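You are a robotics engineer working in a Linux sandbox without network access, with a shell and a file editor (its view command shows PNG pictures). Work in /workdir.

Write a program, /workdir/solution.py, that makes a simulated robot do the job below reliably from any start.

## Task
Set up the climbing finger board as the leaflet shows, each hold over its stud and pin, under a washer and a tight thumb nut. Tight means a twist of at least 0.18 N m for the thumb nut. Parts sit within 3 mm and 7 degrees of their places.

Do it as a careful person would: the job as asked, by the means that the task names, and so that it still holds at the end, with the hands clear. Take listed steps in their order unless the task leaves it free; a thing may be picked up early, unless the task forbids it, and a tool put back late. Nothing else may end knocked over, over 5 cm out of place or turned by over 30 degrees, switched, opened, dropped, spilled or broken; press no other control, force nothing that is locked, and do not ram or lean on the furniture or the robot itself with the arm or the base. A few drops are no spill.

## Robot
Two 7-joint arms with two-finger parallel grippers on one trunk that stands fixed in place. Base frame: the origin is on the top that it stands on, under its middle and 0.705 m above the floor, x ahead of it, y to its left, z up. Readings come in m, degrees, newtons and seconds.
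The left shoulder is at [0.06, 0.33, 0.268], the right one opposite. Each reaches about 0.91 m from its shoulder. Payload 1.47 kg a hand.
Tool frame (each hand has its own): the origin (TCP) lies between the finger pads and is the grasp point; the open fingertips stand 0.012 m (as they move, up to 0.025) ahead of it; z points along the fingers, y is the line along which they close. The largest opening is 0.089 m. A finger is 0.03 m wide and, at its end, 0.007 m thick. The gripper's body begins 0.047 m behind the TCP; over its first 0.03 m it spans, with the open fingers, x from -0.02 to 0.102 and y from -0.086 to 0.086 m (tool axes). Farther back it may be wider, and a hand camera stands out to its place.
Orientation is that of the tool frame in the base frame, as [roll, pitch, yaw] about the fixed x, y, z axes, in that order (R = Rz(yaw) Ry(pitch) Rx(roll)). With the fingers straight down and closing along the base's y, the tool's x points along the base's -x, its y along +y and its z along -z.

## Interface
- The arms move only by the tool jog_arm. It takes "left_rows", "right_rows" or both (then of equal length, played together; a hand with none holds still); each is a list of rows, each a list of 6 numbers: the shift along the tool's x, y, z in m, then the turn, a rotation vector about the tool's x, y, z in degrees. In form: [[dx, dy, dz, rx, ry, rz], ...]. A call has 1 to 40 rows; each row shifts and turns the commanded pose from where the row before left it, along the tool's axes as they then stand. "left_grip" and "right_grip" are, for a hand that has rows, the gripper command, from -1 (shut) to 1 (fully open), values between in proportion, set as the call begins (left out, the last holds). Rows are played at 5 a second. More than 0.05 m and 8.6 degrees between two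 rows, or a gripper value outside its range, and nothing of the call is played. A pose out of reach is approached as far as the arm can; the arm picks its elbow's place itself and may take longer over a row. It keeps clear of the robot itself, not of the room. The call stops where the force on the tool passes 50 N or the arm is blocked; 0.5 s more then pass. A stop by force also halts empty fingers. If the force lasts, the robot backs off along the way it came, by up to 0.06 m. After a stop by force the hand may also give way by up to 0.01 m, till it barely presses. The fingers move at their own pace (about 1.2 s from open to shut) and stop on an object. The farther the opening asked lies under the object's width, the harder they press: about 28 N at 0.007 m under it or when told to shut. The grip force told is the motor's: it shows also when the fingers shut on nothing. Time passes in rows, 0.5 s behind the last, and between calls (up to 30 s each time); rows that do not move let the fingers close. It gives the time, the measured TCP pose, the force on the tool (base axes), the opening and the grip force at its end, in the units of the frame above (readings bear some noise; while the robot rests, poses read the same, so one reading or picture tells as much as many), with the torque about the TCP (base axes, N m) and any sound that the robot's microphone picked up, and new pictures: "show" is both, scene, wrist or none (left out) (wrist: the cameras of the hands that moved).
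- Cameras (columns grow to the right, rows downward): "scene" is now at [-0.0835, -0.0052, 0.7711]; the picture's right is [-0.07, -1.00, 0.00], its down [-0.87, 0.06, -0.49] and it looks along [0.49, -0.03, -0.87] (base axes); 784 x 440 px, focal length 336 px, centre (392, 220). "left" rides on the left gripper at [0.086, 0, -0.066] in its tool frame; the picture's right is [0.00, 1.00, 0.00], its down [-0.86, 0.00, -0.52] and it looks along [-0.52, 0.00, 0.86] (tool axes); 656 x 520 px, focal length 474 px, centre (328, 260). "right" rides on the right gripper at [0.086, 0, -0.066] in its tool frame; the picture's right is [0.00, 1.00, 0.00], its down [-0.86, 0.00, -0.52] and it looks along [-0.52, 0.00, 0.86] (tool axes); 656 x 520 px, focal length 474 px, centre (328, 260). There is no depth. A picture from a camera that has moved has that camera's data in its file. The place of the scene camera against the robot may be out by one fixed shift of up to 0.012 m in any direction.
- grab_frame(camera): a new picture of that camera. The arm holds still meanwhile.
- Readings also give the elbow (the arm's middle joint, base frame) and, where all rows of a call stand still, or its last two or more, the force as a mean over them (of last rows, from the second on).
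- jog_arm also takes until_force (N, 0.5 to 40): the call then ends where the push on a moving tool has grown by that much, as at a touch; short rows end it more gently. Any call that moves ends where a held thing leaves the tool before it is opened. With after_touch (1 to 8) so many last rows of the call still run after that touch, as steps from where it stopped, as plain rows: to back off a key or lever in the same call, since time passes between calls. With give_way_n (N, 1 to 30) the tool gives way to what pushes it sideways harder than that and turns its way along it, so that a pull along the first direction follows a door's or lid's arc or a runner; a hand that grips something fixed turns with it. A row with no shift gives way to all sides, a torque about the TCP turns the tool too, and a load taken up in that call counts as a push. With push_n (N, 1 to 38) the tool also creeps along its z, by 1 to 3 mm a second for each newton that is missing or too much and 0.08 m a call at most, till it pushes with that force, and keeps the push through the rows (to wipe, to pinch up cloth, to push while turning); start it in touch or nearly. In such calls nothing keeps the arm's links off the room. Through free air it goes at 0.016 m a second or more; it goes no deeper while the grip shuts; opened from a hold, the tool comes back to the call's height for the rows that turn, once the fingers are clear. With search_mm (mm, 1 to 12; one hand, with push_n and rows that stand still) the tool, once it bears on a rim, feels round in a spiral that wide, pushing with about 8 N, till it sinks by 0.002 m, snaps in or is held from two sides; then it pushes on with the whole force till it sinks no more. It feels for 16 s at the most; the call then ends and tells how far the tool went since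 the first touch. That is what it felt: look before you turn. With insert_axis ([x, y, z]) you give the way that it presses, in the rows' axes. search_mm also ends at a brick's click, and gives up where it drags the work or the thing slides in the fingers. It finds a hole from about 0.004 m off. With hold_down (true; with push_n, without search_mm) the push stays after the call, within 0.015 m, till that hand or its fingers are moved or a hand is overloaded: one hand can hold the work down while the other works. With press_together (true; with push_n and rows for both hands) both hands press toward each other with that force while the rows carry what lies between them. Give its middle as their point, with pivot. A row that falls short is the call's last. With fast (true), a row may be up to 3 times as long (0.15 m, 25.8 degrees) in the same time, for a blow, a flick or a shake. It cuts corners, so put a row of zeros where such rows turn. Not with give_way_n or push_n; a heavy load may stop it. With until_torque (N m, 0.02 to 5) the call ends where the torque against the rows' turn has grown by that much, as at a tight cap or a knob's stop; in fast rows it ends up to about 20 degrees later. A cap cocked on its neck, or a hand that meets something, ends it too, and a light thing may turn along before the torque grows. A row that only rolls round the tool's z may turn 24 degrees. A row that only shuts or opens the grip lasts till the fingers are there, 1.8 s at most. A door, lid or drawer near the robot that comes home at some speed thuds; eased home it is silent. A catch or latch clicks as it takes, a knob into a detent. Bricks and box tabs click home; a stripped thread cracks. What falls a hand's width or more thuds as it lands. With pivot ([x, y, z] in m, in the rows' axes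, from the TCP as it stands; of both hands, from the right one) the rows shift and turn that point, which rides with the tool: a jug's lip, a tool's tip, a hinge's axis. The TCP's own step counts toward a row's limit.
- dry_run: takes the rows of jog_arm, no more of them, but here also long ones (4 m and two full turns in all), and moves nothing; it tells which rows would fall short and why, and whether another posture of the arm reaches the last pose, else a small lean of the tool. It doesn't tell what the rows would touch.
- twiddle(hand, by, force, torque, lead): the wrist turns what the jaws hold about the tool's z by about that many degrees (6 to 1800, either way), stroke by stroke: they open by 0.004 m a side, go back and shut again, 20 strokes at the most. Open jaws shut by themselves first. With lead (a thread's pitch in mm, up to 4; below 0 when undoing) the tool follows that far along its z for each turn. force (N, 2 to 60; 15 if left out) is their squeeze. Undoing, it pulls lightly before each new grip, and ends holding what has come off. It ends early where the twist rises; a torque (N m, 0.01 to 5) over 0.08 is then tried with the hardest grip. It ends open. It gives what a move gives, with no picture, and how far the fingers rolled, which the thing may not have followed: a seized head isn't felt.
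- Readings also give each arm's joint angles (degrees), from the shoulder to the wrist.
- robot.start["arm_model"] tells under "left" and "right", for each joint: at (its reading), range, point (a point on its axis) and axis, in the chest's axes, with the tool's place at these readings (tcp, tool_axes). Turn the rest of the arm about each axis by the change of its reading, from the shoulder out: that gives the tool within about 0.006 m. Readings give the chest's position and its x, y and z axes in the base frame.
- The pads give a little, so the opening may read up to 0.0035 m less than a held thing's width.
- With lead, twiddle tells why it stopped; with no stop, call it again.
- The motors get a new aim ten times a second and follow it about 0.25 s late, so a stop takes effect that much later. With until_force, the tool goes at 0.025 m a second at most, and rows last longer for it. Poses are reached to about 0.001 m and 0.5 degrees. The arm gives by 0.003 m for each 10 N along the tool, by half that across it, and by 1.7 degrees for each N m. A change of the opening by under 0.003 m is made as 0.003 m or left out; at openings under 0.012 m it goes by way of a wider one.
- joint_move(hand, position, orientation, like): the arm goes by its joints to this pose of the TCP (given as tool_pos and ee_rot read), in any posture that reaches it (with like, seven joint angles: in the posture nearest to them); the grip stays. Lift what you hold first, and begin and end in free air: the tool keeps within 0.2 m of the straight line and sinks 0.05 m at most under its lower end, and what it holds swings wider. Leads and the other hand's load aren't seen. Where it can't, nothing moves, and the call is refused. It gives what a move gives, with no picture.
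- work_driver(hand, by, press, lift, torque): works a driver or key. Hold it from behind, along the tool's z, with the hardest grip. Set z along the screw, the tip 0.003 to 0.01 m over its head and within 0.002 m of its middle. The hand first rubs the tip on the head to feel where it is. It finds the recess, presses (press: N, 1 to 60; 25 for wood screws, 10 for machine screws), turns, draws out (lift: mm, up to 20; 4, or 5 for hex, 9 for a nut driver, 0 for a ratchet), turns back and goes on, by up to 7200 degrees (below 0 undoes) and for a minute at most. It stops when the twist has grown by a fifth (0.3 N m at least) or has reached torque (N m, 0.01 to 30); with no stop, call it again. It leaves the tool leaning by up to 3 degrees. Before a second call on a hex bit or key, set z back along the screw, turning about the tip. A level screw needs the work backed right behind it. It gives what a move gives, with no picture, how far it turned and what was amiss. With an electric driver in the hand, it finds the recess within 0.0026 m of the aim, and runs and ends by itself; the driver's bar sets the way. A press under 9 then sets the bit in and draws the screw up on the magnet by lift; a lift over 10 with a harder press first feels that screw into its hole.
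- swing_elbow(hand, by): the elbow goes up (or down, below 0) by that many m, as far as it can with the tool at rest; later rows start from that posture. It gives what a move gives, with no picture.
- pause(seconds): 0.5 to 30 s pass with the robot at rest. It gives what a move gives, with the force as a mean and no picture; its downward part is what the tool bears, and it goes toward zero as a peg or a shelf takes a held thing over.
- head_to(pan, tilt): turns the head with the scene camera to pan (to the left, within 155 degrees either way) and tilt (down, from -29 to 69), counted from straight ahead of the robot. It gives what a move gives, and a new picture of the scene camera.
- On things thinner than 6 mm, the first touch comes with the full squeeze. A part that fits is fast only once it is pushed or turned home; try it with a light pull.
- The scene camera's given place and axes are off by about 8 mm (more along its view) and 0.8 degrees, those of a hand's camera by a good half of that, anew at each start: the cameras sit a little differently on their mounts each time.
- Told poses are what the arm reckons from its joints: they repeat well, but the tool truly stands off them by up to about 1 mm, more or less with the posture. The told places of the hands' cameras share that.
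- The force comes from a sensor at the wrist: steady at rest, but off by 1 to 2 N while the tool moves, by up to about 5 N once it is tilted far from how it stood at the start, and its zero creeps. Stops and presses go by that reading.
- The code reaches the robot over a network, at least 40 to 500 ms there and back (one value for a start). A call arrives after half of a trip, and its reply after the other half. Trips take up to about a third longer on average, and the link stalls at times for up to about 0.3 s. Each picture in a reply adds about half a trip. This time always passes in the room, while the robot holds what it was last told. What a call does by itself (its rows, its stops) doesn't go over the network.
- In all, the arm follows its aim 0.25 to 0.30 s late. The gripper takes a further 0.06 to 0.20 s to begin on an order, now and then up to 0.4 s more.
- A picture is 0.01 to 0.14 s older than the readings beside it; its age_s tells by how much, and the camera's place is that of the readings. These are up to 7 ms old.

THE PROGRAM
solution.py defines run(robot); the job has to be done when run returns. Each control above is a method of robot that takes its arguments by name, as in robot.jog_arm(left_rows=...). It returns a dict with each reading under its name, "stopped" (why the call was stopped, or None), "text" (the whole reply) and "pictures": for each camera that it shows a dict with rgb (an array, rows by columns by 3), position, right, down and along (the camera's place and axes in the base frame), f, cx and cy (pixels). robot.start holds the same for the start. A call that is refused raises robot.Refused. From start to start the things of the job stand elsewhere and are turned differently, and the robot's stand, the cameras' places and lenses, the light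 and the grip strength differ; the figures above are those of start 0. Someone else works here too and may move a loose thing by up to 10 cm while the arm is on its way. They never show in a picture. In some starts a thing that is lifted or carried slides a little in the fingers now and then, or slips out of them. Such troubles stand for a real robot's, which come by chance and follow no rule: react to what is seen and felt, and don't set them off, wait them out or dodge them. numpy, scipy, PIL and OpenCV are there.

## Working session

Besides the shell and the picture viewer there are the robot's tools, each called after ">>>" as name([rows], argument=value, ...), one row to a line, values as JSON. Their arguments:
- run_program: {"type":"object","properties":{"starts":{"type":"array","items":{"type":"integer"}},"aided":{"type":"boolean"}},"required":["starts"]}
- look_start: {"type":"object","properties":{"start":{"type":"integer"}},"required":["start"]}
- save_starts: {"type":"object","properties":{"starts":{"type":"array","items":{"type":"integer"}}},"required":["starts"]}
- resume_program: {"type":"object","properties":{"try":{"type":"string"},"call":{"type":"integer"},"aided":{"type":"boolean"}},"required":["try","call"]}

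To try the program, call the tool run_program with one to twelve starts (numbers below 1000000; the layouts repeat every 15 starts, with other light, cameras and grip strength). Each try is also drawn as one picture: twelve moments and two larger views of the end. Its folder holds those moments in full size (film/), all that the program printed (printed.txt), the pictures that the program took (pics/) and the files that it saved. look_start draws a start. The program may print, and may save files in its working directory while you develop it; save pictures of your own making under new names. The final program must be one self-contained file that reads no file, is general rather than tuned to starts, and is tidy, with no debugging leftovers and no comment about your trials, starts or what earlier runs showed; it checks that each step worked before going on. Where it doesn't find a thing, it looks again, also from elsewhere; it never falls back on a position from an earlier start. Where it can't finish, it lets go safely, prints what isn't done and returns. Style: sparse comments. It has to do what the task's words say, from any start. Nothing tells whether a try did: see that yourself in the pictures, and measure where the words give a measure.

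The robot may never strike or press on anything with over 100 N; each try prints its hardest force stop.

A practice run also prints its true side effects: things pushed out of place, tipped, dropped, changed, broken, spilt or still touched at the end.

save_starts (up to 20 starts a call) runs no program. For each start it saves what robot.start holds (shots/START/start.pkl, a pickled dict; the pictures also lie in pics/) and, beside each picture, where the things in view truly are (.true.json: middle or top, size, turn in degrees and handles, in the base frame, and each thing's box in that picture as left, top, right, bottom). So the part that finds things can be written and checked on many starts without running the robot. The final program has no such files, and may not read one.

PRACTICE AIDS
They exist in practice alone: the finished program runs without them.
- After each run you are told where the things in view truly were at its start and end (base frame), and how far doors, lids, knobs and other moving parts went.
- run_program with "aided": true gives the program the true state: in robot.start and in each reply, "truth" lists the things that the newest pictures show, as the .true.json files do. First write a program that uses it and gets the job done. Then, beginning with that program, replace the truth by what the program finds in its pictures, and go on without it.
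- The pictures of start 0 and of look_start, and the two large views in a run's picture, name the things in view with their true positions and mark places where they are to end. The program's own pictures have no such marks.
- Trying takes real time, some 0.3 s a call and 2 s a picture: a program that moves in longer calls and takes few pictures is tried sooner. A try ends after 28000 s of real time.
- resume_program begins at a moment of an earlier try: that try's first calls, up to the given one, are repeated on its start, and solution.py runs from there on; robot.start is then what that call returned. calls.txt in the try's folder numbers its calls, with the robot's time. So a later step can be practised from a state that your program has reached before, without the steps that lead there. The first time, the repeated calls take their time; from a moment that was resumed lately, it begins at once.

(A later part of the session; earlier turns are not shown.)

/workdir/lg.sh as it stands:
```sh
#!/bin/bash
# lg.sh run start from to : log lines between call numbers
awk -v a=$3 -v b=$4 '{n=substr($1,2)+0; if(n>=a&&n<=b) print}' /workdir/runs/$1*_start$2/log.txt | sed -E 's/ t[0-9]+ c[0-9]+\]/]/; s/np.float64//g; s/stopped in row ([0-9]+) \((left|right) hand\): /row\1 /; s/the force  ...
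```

>>> run_program(starts=[80,79,46,77,95,39])

```text
start 80: the program ran to its end; ended at 1658 s after 653 calls; force stops 0; side effects: none; picture: runs/026_start80/film.png
truly, at the start (base frame, m): thick washer middle [0.683, 0.148, 0.018], turned 45.0 degrees; blue climbing hold middle [0.185, -0.277, 0.02], turned -38.0 degrees; thick washer middle [0.724, 0.19, 0.018], turned 45.0 degrees; yellow climbing hold middle [0.166, -0.187, 0.02], turned 45.0 degrees; thick washer middle [0.765, 0.231, 0.018], turned 45.0 degrees; green climbing hold middle [0.313, -0.28, 0.02], turned 105.0 degrees; thick washer middle [0.806, 0.272, 0.018], turned 45.0 degrees; climbing peg middle [0.71, 0.413, 0.044], turned -41.0 degrees; climbing peg middle [0.556, 0.357, 0.044], turned 27.0 degrees; climbing peg middle [0.635, 0.441, 0.044], turned 4.0 degrees; thumb nut middle [0.666, 0.331, 0.017], turned -85.0 degrees; thumb nut middle [0.632, 0.365, 0.017], turned 39.0 degrees; thumb nut middle [0.782, 0.361, 0.01], turned -132.0 degrees; thumb nut middle [0.878, 0.268, 0.008], turned -150.0 degrees; finger board leaflet middle [0.239, 0.27, 0.133], turned 45.0 degrees; finger board middle [0.416, 0.093, 0.033], turned 45.0 degrees
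truly, at the end (base frame, m): red climbing hold middle [0.294, 0.056, 0.037], turned 45.0 degrees; blue climbing hold middle [0.451, 0.207, 0.037], turned 136.0 degrees; thick washer middle [0.455, 0.212, 0.05], turned 50.0 degrees; yellow climbing hold middle [0.382, -0.021, 0.037], turned -46.0 degrees; thick washer middle [0.377, -0.026, 0.05], turned 48.0 degrees; green climbing hold middle [0.533, 0.134, 0.037], turned -135.0 degrees; thick washer middle [0.529, 0.137, 0.05], turned 34.0 degrees; dark finger rung middle [0.36, 0.149, 0.036], turned 45.0 degrees; pale finger rung middle [0.397, 0.112, 0.033], turned -135.0 degrees; climbing peg middle [0.5, 0.065, 0.041], turned -48.0 degrees; climbing peg middle [0.439, 0.07, 0.041], turned 22.0 degrees; climbing peg middle [0.443, 0.009, 0.041], turned -1.0 degrees; thumb nut middle [0.455, 0.212, 0.06], turned -93.0 degrees; thumb nut middle [0.3, 0.05, 0.06], turned 25.0 degrees; thumb nut middle [0.376, -0.026, 0.06], turned -156.0 degrees; thumb nut middle [0.529, 0.137, 0.06], turned -154.0 degrees
truly, parts that move: coffee mill crank turns from 0 (shut) to 360 (open) degrees: 0 at the start, 0 to 0 on the way, 0 at the end; coffee mill drawer slides from 0 (shut) to 75 (open) mm: 0 at the start, 0 to 0 on the way, 0 at the end

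start 79: the program ran to its end; ended at 1718 s after 681 calls; force stops 0; side effects: none; picture: runs/026_start79/film.png
truly, at the start (base frame, m): red climbing hold middle [0.253, -0.106, 0.02], turned 53.0 degrees; thick washer middle [0.683, 0.148, 0.018], turned 45.0 degrees; blue climbing hold middle [0.239, -0.344, 0.02], turned 77.0 degrees; thick washer middle [0.724, 0.19, 0.018], turned 45.0 degrees; yellow climbing hold middle [0.166, -0.187, 0.02], turned 45.0 degrees; thick washer middle [0.765, 0.231, 0.018], turned 45.0 degrees; green climbing hold middle [0.319, -0.218, 0.02], turned -162.0 degrees; thick washer middle [0.806, 0.272, 0.018], turned 45.0 degrees; dark finger rung middle [0.175, -0.069, 0.019], turned 45.0 degrees; pale finger rung middle [0.262, -0.272, 0.016], turned 135.0 degrees; climbing peg middle [0.61, 0.274, 0.044], turned 11.0 degrees; climbing peg middle [0.701, 0.284, 0.044], turned 174.0 degrees; climbing peg middle [0.493, 0.33, 0.044], turned 44.0 degrees; thumb nut middle [0.798, 0.168, 0.014], turned -137.0 degrees; thumb nut middle [0.756, 0.143, 0.01], turned 69.0 degrees; thumb nut middle [0.605, 0.457, 0.017], turned 140.0 degrees
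truly, at the end (base frame, m): red climbing hold middle [0.293, 0.057, 0.037], turned 45.0 degrees; thick washer middle [0.299, 0.05, 0.05], turned 55.0 degrees; blue climbing hold middle [0.45, 0.206, 0.037], turned 135.0 degrees; thick washer middle [0.455, 0.211, 0.05], turned 62.0 degrees; yellow climbing hold middle [0.381, -0.021, 0.037], turned -45.0 degrees; thick washer middle [0.376, -0.026, 0.05], turned 41.0 degrees; green climbing hold middle [0.533, 0.134, 0.037], turned -135.0 degrees; thick washer middle [0.529, 0.137, 0.05], turned 59.0 degrees; dark finger rung middle [0.359, 0.149, 0.036], turned 45.0 degrees; pale finger rung middle [0.396, 0.112, 0.033], turned -135.0 degrees; climbing peg middle [0.442, 0.009, 0.041], turned -3.0 degrees; climbing peg middle [0.499, 0.065, 0.041], turned -173.0 degrees; climbing peg middle [0.438, 0.07, 0.041], turned 45.0 degrees; thumb nut middle [0.529, 0.137, 0.06], turned -67.0 degrees; thumb nut middle [0.376, -0.027, 0.06], turned 53.0 degrees; thumb nut middle [0.3, 0.05, 0.06], turned 125.0 degrees

start 46: the program ran to its end; ended at 1648 s after 686 calls; force stops 0; side effects: none; picture: runs/026_start46/film.png
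truly, at the start (base frame, m): red climbing hold middle [0.253, -0.106, 0.02], turned 53.0 degrees; thick washer middle [0.683, 0.148, 0.018], turned 45.0 degrees; thick washer middle [0.724, 0.19, 0.018], turned 45.0 degrees; yellow climbing hold middle [0.166, -0.187, 0.02], turned 45.0 degrees; thick washer middle [0.765, 0.231, 0.018], turned 45.0 degrees; thick washer middle [0.806, 0.272, 0.018], turned 45.0 degrees; dark finger rung middle [0.175, -0.069, 0.019], turned 45.0 degrees; pale finger rung middle [0.129, -0.015, 0.016], turned 70.0 degrees; climbing peg middle [0.58, 0.279, 0.044], turned -154.0 degrees; climbing peg middle [0.696, 0.491, 0.012], turned -44.0 degrees; climbing peg middle [0.764, 0.288, 0.044], turned -80.0 degrees; thumb nut middle [0.659, 0.313, 0.017], turned -41.0 degrees; thumb nut middle [0.513, 0.337, 0.017], turned 165.0 degrees; thumb nut middle [0.672, 0.236, 0.017], turned 160.0 degrees; thumb nut middle [0.726, 0.374, 0.017], turned -4.0 degrees; finger board leaflet middle [0.239, 0.27, 0.133], turned 45.0 degrees
truly, at the end (base frame, m): red climbing hold middle [0.294, 0.057, 0.037], turned 45.0 degrees; thick washer middle [0.3, 0.05, 0.05], turned 57.0 degrees; blue climbing hold middle [0.45, 0.206, 0.037], turned 135.0 degrees; thick washer middle [0.455, 0.212, 0.05], turned 54.0 degrees; yellow climbing hold middle [0.382, -0.02, 0.037], turned -45.0 degrees; thick washer middle [0.376, -0.027, 0.05], turned 34.0 degrees; green climbing hold middle [0.533, 0.134, 0.037], turned -135.0 degrees; thick washer middle [0.529, 0.137, 0.05], turned 34.0 degrees; dark finger rung middle [0.36, 0.149, 0.036], turned 45.0 degrees; pale finger rung middle [0.396, 0.112, 0.033], turned 45.0 degrees; climbing peg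 middle [0.439, 0.07, 0.041], turned -150.0 degrees; climbing peg middle [0.5, 0.065, 0.041], turned -40.0 degrees; climbing peg middle [0.442, 0.009, 0.041], turned -71.0 degrees; thumb nut middle [0.455, 0.212, 0.06], turned -67.0 degrees; thumb nut middle [0.3, 0.05, 0.06], turned 146.0 degrees; thumb nut middle [0.376, -0.026, 0.06], turned 149.0 degrees
truly, parts that move: coffee mill drawer slides from 0 (shut) to 75 (open) mm: 0 at the start, 0 to 0 on the way, 0 at the end; coffee mill crank turns from 0 (shut) to 360 (open) degrees: 0 at the start, 0 to 0 on the way, 0 at the end

start 77: the program ran to its end; ended at 1948 s after 765 calls; force stops 0; side effects: none; picture: runs/026_start77/film.png
truly, at the start (base frame, m): red climbing hold middle [0.255, -0.083, 0.02], turned 33.0 degrees; thick washer middle [0.683, 0.148, 0.018], turned 45.0 degrees; blue climbing hold middle [0.232, -0.325, 0.02], turned 156.0 degrees; thick washer middle [0.724, 0.19, 0.018], turned 45.0 degrees; yellow climbing hold middle [0.166, -0.187, 0.02], turned 45.0 degrees; thick washer middle [0.765, 0.231, 0.018], turned 45.0 degrees; green climbing hold middle [0.389, -0.209, 0.02], turned -116.0 degrees; thick washer middle [0.806, 0.272, 0.018], turned 45.0 degrees; dark finger rung middle [0.175, -0.069, 0.019], turned 45.0 degrees; pale finger rung middle [0.072, -0.16, 0.016], turned 34.0 degrees; climbing peg middle [0.703, 0.383, 0.044], turned -1.0 degrees; climbing peg middle [0.527, 0.351, 0.044], turned 106.0 degrees; climbing peg middle [0.617, 0.303, 0.044], turned -17.0 degrees; thumb nut middle [0.829, 0.221, 0.013], turned -112.0 degrees; thumb nut middle [0.777, 0.161, 0.01], turned 95.0 degrees; thumb nut middle [0.552, 0.245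, 0.017], turned -142.0 degrees
truly, at the end (base frame, m): red climbing hold middle [0.294, 0.057, 0.037], turned 45.0 degrees; blue climbing hold middle [0.451, 0.207, 0.037], turned 135.0 degrees; thick washer middle [0.455, 0.212, 0.05], turned 46.0 degrees; yellow climbing hold middle [0.382, -0.021, 0.037], turned -46.0 degrees; thick washer middle [0.376, -0.027, 0.05], turned 50.0 degrees; green climbing hold middle [0.533, 0.133, 0.037], turned -135.0 degrees; thick washer middle [0.53, 0.137, 0.05], turned 49.0 degrees; dark finger rung middle [0.36, 0.149, 0.036], turned 45.0 degrees; pale finger rung middle [0.397, 0.112, 0.033], turned 45.0 degrees; climbing peg middle [0.499, 0.065, 0.041], turned 4.0 degrees; climbing peg middle [0.438, 0.069, 0.041], turned 71.0 degrees; climbing peg middle [0.443, 0.008, 0.041], turned -16.0 degrees; thumb nut middle [0.529, 0.137, 0.06], turned -94.0 degrees; thumb nut middle [0.376, -0.027, 0.06], turned 86.0 degrees; thumb nut middle [0.3, 0.05, 0.06], turned -169.0 degrees; thumb nut middle [0.455, 0.212, 0.06], turned -36.0 degrees

start 95: the program ran to its end; ended at 1650 s after 649 calls; force stops 0; side effects: none; picture: runs/026_start95/film.png
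truly, at the start (base frame, m): red climbing hold middle [0.243, -0.082, 0.02], turned 136.0 degrees; thick washer middle [0.683, 0.148, 0.018], turned 45.0 degrees; blue climbing hold middle [0.185, -0.277, 0.02], turned -38.0 degrees; thick washer middle [0.724, 0.19, 0.018], turned 45.0 degrees; yellow climbing hold middle [0.166, -0.187, 0.02], turned 45.0 degrees; thick washer middle [0.765, 0.231, 0.018], turned 45.0 degrees; green climbing hold middle [0.313, -0.28, 0.02], turned 105.0 degrees; thick washer middle [0.806, 0.272, 0.018], turned 45.0 degrees; dark finger rung middle [0.175, -0.069, 0.019], turned 45.0 degrees; pale finger rung middle [0.072, -0.116, 0.016], turned -126.0 degrees; climbing peg middle [0.71, 0.413, 0.044], turned -41.0 degrees; climbing peg middle [0.556, 0.357, 0.044], turned 27.0 degrees; climbing peg middle [0.635, 0.441, 0.044], turned 4.0 degrees; thumb nut middle [0.666, 0.331, 0.017], turned -85.0 degrees; thumb nut middle [0.632, 0.365, 0.017], turned 39.0 degrees; thumb nut middle [0.782, 0.361, 0.01], turned -132.0 degrees
truly, at the end (base frame, m): red climbing hold middle [0.291, 0.059, 0.037], turned 44.0 degrees; blue climbing hold middle [0.45, 0.207, 0.037], turned 134.0 degrees; thick washer middle [0.455, 0.212, 0.05], turned 55.0 degrees; yellow climbing hold middle [0.378, -0.02, 0.037], turned -45.0 degrees; green climbing hold middle [0.532, 0.133, 0.037], turned -136.0 degrees; thick washer middle [0.528, 0.136, 0.05], turned 41.0 degrees; dark finger rung middle [0.358, 0.15, 0.036], turned 44.0 degrees; pale finger rung middle [0.395, 0.113, 0.033], turned -136.0 degrees; climbing peg middle [0.497, 0.065, 0.041], turned -29.0 degrees; climbing peg middle [0.436, 0.07, 0.041], turned 23.0 degrees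; climbing peg middle [0.44, 0.009, 0.041], turned -2.0 degrees; thumb nut middle [0.455, 0.212, 0.06], turned -97.0 degrees; thumb nut middle [0.298, 0.052, 0.06], turned 0.0 degrees; thumb nut middle [0.373, -0.025, 0.06], turned 176.0 degrees; thumb nut middle [0.528, 0.136, 0.06], turned -158.0 degrees; coffee dripper middle [0.616, 0.767, 0.159], turned -55.0 degrees

start 39: the program ran to its end; ended at 832 s after 538 calls; force stops 0; side effects: none; picture: runs/026_start39/film.png
truly, at the start (base frame, m): red climbing hold middle [0.231, -0.107, 0.02], turned -141.0 degrees; thick washer middle [0.683, 0.148, 0.018], turned 45.0 degrees; blue climbing hold middle [0.272, -0.298, 0.02], turned 118.0 degrees; thick washer middle [0.724, 0.19, 0.018], turned 45.0 degrees; yellow climbing hold middle [0.166, -0.187, 0.02], turned 45.0 degrees; thick washer middle [0.765, 0.231, 0.018], turned 45.0 degrees; green climbing hold middle [0.307, -0.194, 0.02], turned 62.0 degrees; thick washer middle [0.806, 0.272, 0.018], turned 45.0 degrees; dark finger rung middle [0.131, -0.136, 0.019], turned -136.0 degrees; pale finger rung middle [0.092, -0.071, 0.016], turned 45.0 degrees; climbing peg middle [0.568, 0.388, 0.044], turned -76.0 degrees; climbing peg middle [0.463, 0.284, 0.035], turned 0.0 degrees; climbing peg middle [0.632, 0.3, 0.044], turned -107.0 degrees; thumb nut middle [0.771, 0.367, 0.013], turned 119.0 degrees; thumb nut middle [0.516, 0.346, 0.017], turned 166.0 degrees; thumb nut middle [0.619, 0.436, 0.017], turned 57.0 degrees
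truly, at the end (base frame, m): red climbing hold middle [0.295, 0.056, 0.037], turned 45.0 degrees; blue climbing hold middle [0.452, 0.207, 0.037], turned 135.0 degrees; yellow climbing hold middle [0.383, -0.022, 0.037], turned -45.0 degrees; green climbing hold middle [0.534, 0.134, 0.037], turned -135.0 degrees; dark finger rung middle [0.361, 0.148, 0.036], turned 45.0 degrees; pale finger rung middle [0.397, 0.112, 0.033], turned 45.0 degrees; climbing peg middle [0.568, 0.388, 0.044], turned -76.0 degrees; climbing peg middle [0.463, 0.284, 0.035], turned -1.0 degrees; climbing peg middle [0.632, 0.3, 0.044], turned -107.0 degrees; thumb nut middle [0.771, 0.367, 0.013], turned 118.0 degrees; thumb nut middle [0.516, 0.346, 0.017], turned 166.0 degrees; thumb nut middle [0.619, 0.436, 0.017], turned 57.0 degrees; thumb nut middle [0.704, 0.325, 0.017], turned 104.0 degrees; coffee dripper middle [0.616, 0.767, 0.159], turned -55.0 degrees; finger board leaflet middle [0.239, 0.27, 0.133], turned 45.0 degrees; coffee pad middle [0.654, 0.654, 0.018], turned 135.0 degrees
truly, parts that move: coffee mill crank turns from 0 (shut) to 360 (open) degrees: 0 at the start, 0 to 0 on the way, 0 at the end
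Stopped: a washer is nowhere to be seen. Not done: washer, washer, washer, washer, thumb nut, thumb nut, thumb nut, thumb nut, peg, peg, peg.
```

```bash
cd /workdir; for d in runs/026_*; do echo "== $d"; grep -E "TROUBLE|SLIP|RECOVER|leant|Lost|shaken" $d/log.txt | cut -c1-200 | head -12; grep hemmed $d/log.txt | awk '{for(i=1;i<=NF;i++) if($i=="real") print $(i+1)}' | sort -n | head -3 | tr '\n' ' '; echo; done; ./lg.sh 026 39 195 540 200 | grep -v -E "hemmed|swing_elbow|TOUCH" | head -90
```

```text
== runs/026_start39
[171 p48 t262 c54] SLIP jog_arm stopped in row 4 (right hand): the held thing left the tool; the commanded pose is now the measured one 0.0139 p[143.3 -126.0 121.4] r[-179.9 0.4 44.1]
[171 p48 t262 c54] TROUBLE the dark rung slipped out of the fingers
[537 p131 t828 c108] TROUBLE a washer is nowhere to be seen
<run_path>.Lost: a washer is nowhere to be seen
36.7 37.5 37.6 
== runs/026_start46
[339 p76 t522 c70] TROUBLE no grasp reaches the washer
22.7 24.4 25.3 
== runs/026_start77
7.9 12.8 15.4 
== runs/026_start79
[124 p36 t204 c37] SLIP jog_arm stopped in row 5 (right hand): the held thing left the tool; the commanded pose is now the measured one 0.0135 p[397.6 111.1 101.3] r[-179.7 -0.1 -135.1]
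[124 p36 t204 c37] TROUBLE the pale rung slipped out of the fingers
26.1 27.0 27.2 
== runs/026_start80
13.1 16.4 16.8 
== runs/026_start95
14.2 16.7 16.7 
[198 p56] board p[415.3 92.4 -0.3] r[-0.0 -0.0 44.6] sc 0.88 seen 0.28
[198 p56] seen_at dark rung p[0.2 -0.2 -0.4] r[-0.0 -0.2 -0.1] sc 0.92 h 0.88 seen 1.00
[198 p56] STEP 1
[198 p56] PLAN pale rung True right cost 6.7 p[67.1 -96.3 36.5] r[180.0 0.0 44.7] -> p[371.4 85.6 53.6] r[180.0 -0.0 44.6] open 38
[203 p57] track pale rung p[91.8 -71.4 8.6] r[0.0 -0.0 44.7] sc 1.00 h 1.00 seen 0.83 last 1.00 moved 1.0 turn 0.0
[205 p58] track pale rung p[91.9 -71.4 8.8] r[0.0 0.0 44.7] sc 0.95 h 0.99 seen 0.84 last 0.95 moved 0.2 turn 0.0
[207 p58] closed 24.0 of 24.0 F [ 0.1 0.7 -0.2] p[-0.0 -0.0 0.6] r[-0.3 0.0 0.1]
[208 p58] lifted [ 0. 0. -0.6]
[214 p59] in hand pale rung [-0.57 0.18 -2.33] [-0.06 -3.49 -0.18] sc 0.97 h 0.96 seen 0.70 open 24.0
[214 p59] board p[415.6 92.4 -0.2] r[-0.1 0.1 44.6] sc 0.81 seen 0.39
[215 p59] aimed p[-0.1 0.4 -0.6] r[-0.0 0.4 0.4]
[217 p59] left -0.1 F [-0.7 0.3 3.1] p[397.3 111.2 25.6] r[-0.1 0.2 44.9]
[222 p61] board p[415.9 92.4 -0.5] r[-0.1 0.1 44.6] sc 0.89 seen 0.52
[222 p61] seen_at pale rung p[-0.0 0.4 0.6] r[0.1 -0.6 0.3] sc 0.85 h 0.97 seen 0.92
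[222 p61] STEP 2
[222 p61] PLAN red hold True right cost 1.6 p[223.0 -97.3 32.2] r[-180.0 -0.0 -51.6] -> p[304.0 46.5 49.3] r[-179.9 0.1 134.6] open 71
[226 p62] track red hold p[225.6 -99.3 8.4] r[0.0 0.0 -51.2] sc 0.90 h 0.90 seen 1.00 last 0.89 moved 1.4 turn 0.4
[228 p63] track red hold p[225.4 -99.6 8.3] r[-0.0 0.0 -51.4] sc 0.90 h 0.94 seen 1.00 last 0.89 moved 0.4 turn 0.2
[230 p63] closed 57.1 of 56.9 F [ 0. 0.6 -0.4] p[-0.1 0.1 -0.0] r[0.0 0.1 -0.2]
[231 p63] lifted [ 0.1 0. -1.1]
[235 p64] in hand red hold [-0.61 0.1 0.41] [ 0.05 -0.02 -0.36] sc 0.92 h 1.00 seen 0.78 open 57.1
[235 p64] board p[415.7 92.3 -0.1] r[-0.0 -0.0 44.6] sc 0.70 seen 0.24
[236 p64] aimed p[-0.2 0.0 0.0] r[0.3 -0.1 0.0]
[238 p64] left 0.1 F [-0.3 0.6 -0.5] p[301.0 49.2 26.0] r[0.3 0.0 134.6]
[243 p66] board p[415.8 92.4 0.3] r[-0.1 -0.0 44.6] sc 0.76 seen 0.31
[243 p66] seen_at red hold p[-0.2 0.0 -0.6] r[0.1 0.0 0.0] sc 0.83 h 0.70 seen 1.00
[243 p66] STEP 3
[243 p66] PLAN blue hold True right cost 2.2 p[273.9 -296.1 33.6] r[180.0 -0.0 -151.9] -> p[454.8 208.2 51.4] r[-179.9 0.0 -135.4] open 62
[247 p67] track blue hold p[278.0 -294.8 8.9] r[0.0 0.0 -152.0] sc 0.96 h 1.00 seen 1.00 last 0.96 moved 1.6 turn 0.2
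[249 p68] track blue hold p[277.7 -294.9 8.9] r[0.0 -0.0 -152.0] sc 0.93 h 1.00 seen 1.00 last 0.93 moved 0.4 turn 0.1
[251 p68] closed 48.0 of 48.1 F [-0.1 0.6 -0.3] p[-0.4 -0.3 0.1] r[0.2 -0.4 0.0]
[252 p68] lifted [ 0. 0. -1.1]
[260 p69] in hand blue hold [-0.56 0.02 0.43] [ 0.09 0.63 -0.08] sc 0.95 h 1.00 seen 0.76 open 48.0
[260 p69] board p[415.2 93.1 -0.3] r[0.0 0.0 44.7] sc 0.73 seen 0.13
[261 p69] aimed p[0.1 -0.0 0.3] r[-0.1 0.3 0.3]
[263 p69] left 24.8 F [-0.5 0.3 -1.3] p[456.2 211.4 50.5] r[-0.1 0.3 -135.0]
[263 p69] feel [-0.2 -0.3 0.1] tw -0.010 [456.23 211.38 50.49]
[264 p69] feel [-0.4 -0.4 -0.1] tw -0.000 [456.13 211.48 50.89]
[265 p69] feel [0.1 0. 0.2] tw -0.000 [456.23 211.48 49.59]
[266 p69] feel [0.1 0. 0.2] tw -0.000 [455.93 211.28 48.59]
[267 p69] feel [0.1 0.1 0.1] tw 0.000 [456.03 211.28 48.29]
[268 p69] feel [0.1 0.2 0.1] tw 0.000 [455.93 211.48 46.89]
[269 p69] left 0.4 F [-1.1 -0.4 2. ] p[456.3 211.1 26.1] r[0.0 0.3 -135.0]
[274 p71] board p[415.1 92.6 -0.4] r[0.0 0.1 44.9] sc 0.65 seen 0.13
[274 p71] seen_at blue hold p[-0.4 -0.0 0.7] r[0.0 -0.0 -0.1] sc 0.86 h 0.67 seen 1.00
[274 p71] STEP 4
[274 p71] PLAN yellow hold True right cost 4.2 p[163.4 -190.2 34.8] r[180.0 -20.0 -135.2] -> p[379.9 -19.4 51.9] r[-179.9 -20.0 134.9] open 78
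[277 p72] track yellow hold p[172.1 -193.3 9.0] r[0.0 0.0 135.0] sc 0.99 h 1.00 seen 1.00 last 0.98 moved 0.6 turn 0.2
[279 p73] track yellow hold p[171.7 -193.4 9.2] r[0.0 -0.0 134.9] sc 0.97 h 1.00 seen 1.00 last 0.97 moved 0.4 turn 0.0
[281 p73] closed 64.0 of 63.8 F [-0.2 0.8 -0.1] p[0.0 -0.2 0.2] r[0.0 0.1 -0.1]
[282 p73] lifted [ 0. 0.1 -1. ]
[286 p74] in hand yellow hold [-0.27 -0.01 -0.14] [0.27 0.75 0.14] sc 0.94 h 1.00 seen 0.85 open 64.0
[286 p74] board p[415.3 93.0 -0.1] r[0.0 0.0 44.8] sc 0.91 seen 0.27
[288 p74] aimed p[-0.4 0.5 -0.2] r[0.2 0.2 -0.1]
[290 p74] left 2.4 F [ 1.9 0.9 -1.8] p[376.8 -27.4 28.3] r[-0.1 -0.1 44.7]
[290 p74] feel [ 1.9 0.6 -0.6] tw 0.003 [376.84 -27.36 28.3 ]
[291 p74] feel [ 0.7 -0.4 0.2] tw 0.009 [376.84 -26.86 28. ]
[292 p74] feel [0.4 0.1 0.1] tw 0.009 [376.76 -26.93 26.69]
[293 p74] feel [0.4 0. 0.1] tw -0.001 [376.76 -26.93 26.49]
[294 p74] feel [-0.3 -0.3 3. ] tw 0.022 [376.73 -26.8 26.08]
[295 p74] feel [-0.7 -0.7 4. ] tw 0.014 [376.8 -26.8 26.07]
[296 p74] feel [-1.6 -2.1 7.1] tw -0.000 [377.31 -26.96 25.98]
[297 p74] feel [1.3 1.8 3.2] tw 0.012 [377.28 -27.63 25.97]
[298 p74] feel [-1.6 -2.3 8.2] tw -0.070 [377.48 -27.69 25.99]
[299 p74] feel [1.4 2.1 3.3] tw 0.021 [377.03 -27.67 26.07]
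[300 p74] feel [-1.5 -1. 7.7] tw 0.006 [377.01 -27.57 25.97]
[301 p74] feel [1.1 0.4 4.2] tw -0.024 [377. -27.56 25.97]
[302 p74] feel [1. 0.3 4.3] tw -0.023 [377. -27.56 25.97]
[303 p74] feel [-0.3 -0.2 5.1] tw 0.001 [376.99 -27.6 26.09]
[309 p76] board p[416.0 92.9 0.0] r[0.0 -0.0 44.7] sc 0.87 seen 0.29
[309 p76] seen_at yellow hold p[-0.5 -0.1 -0.3] r[-0.6 0.1 -1.6] sc 0.85 h 0.75 seen 1.00
[309 p76] STEP 5
[309 p76] PLAN green hold True right cost 1.3 p[309.2 -195.3 34.2] r[180.0 0.0 -27.9] -> p[532.1 134.8 51.7] r[180.0 -0.0 134.7] open 58
[313 p77] track green hold p[311.6 -195.9 8.9] r[-0.0 -0.0 151.8] sc 0.90 h 1.00 seen 1.00 last 0.91 moved 0.9 turn 0.3
[315 p78] track green hold p[311.8 -196.2 9.1] r[-0.0 -0.0 151.9] sc 0.86 h 0.97 seen 1.00 last 0.84 moved 0.4 turn 0.1
[317 p78] closed 43.9 of 44.1 F [ 0.5 0.4 -0.4] p[-0.6 -0.3 -0.6] r[0.2 0.2 -0.1]
[318 p78] lifted [ 0. 0. -1.1]
[323 p79] in hand green hold [0.15 0.06 0.04] [ 0.09 -0.02 -0.04] sc 0.90 h 1.00 seen 0.74 open 43.9
[323 p79] board p[415.2 93.4 0.3] r[-0.0 0.0 44.7] sc 0.97 seen 0.20
[325 p79] aimed p[-1.0 0.4 0.5] r[0.2 0.1 0.0]
[327 p79] left 0.1 F [-0.1 0.2 -0.5] p[530.1 137.2 26.5] r[0.2 0.1 -45.2]
[332 p81] board p[415.1 93.7 0.3] r[0.0 0.0 44.7] sc 0.89 seen 0.22
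[332 p81] seen_at green hold p[-0.2 0.3 -0.1] r[0.2 -0.9 0.2] sc 0.78 h 0.63 seen 1.00
[332 p81] STEP 6
[339 p84] look_around [0.62 0.34 0. ] 3 [] 13
[345 p87] look_around [0.51 0.23 0. ] 3 [('thumb nut', array([701.8 , 325.48, 16.52])), ('thumb nut', array([618.18, 435.99, 16.5 ]))] 13
[351 p90] look_around [0.76 0.2 0. ] 3 [('thumb nut', array([618.18, 435.99, 16.5 ]))] 13
[367 p93] look_around [0.74 0.45 0. ] 3 [] 13
[401 p96] look_around [0.5 0.46 0. ] 3 [] 13
[414 p99] look_around [0.65 0.09 0. ] 3 [] 13
```

View /workdir/runs/026_start39/film.png

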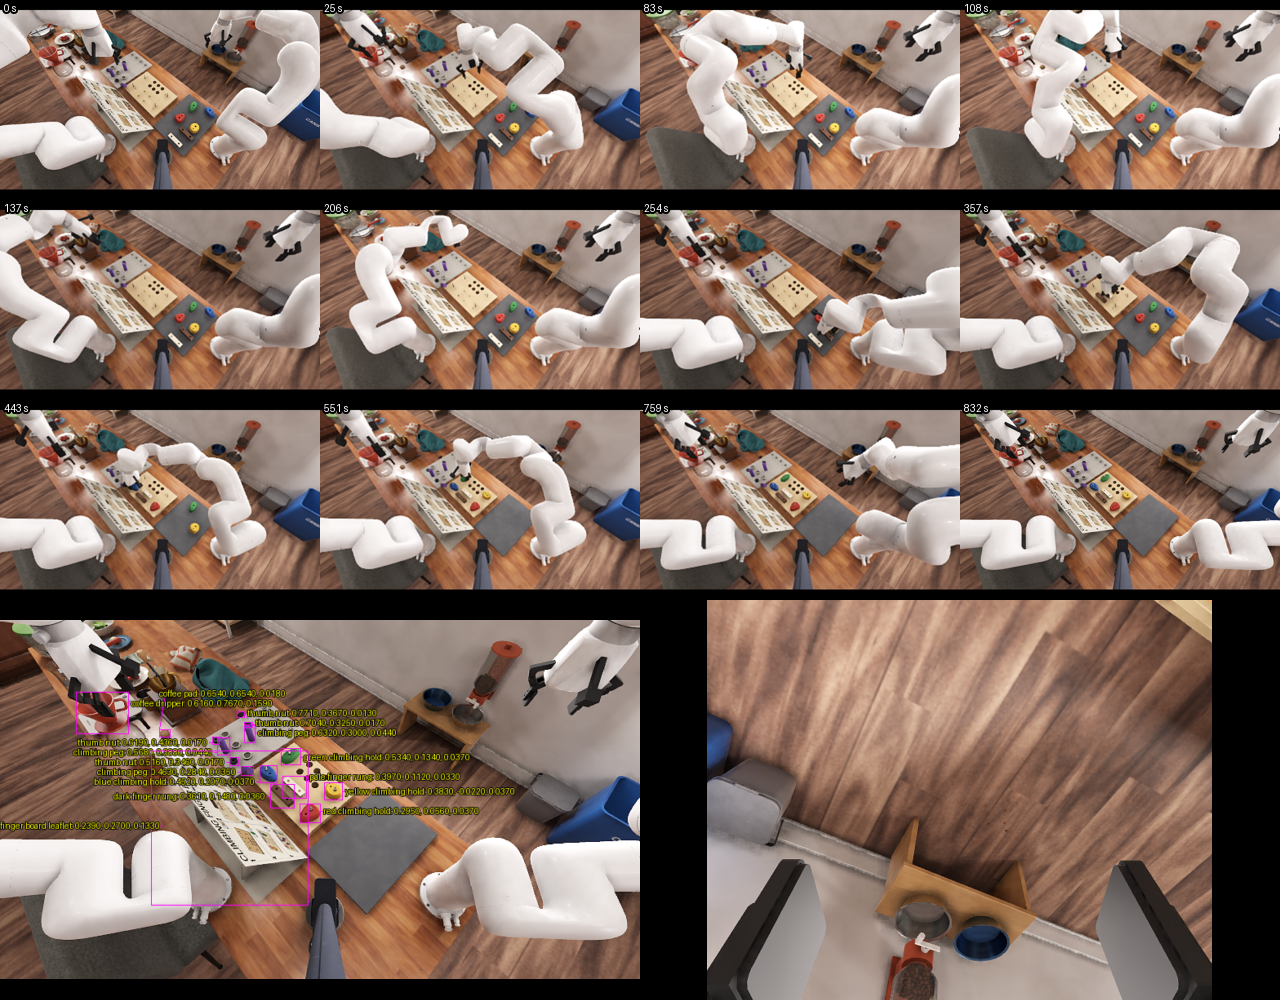

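```bash
cd /workdir && ls && wc -l src/*.py && ls runs | tail -20
```

```text
__pycache__
ba.py
ba2.py
ba_out.pkl
build.py
caps.py
dev.py
devsol.py
drift.pkl
drift2.pkl
dv.py
e30.py
e31.py
ed.py
exp1.py
exp2.py
final.py
g.py
hf.py
holds0.pkl
holds1.pkl
hook.py
kin0.py
kin1.py
ld.py
ldstate.py
lg.sh
lib0.py
mont.py
o.py
o1.txt
o2.txt
pics
runs
shots
solution.py
src
src_bak1
src_bak2
src_bak3
src_bak4
src_bak5
src_bak6
src_bak7
st.py
start0
t.py
t10.py
t11.py
t12.py
t13.py
t14.py
t15.py
t16.py
t17.py
t2.py
t3.py
t4.py
t5.py
t6.py
t7.py
t8.py
t9.py
u1.py
u2.py
u3.py
u4.py
u5.py
u6.py
u7.py
v
   121 src/a_geom.py
   122 src/b_kin.py
   140 src/c_shapes.py
   144 src/d_view.py
    92 src/e0_fit.py
   225 src/e1_find.py
   188 src/f_room.py
   366 src/g_arm.py
   265 src/h_survey.py
   253 src/i_plan.py
   446 src/j_job.py
  2362 total
022_start47
022_start49
022_start50
022_start52
023_start47
024_start31
024_start33
024_start36
024_start38
024_start41
024_start62
024_start64
024_start65
025_start65
026_start39
026_start46
026_start77
026_start79
026_start80
026_start95
```

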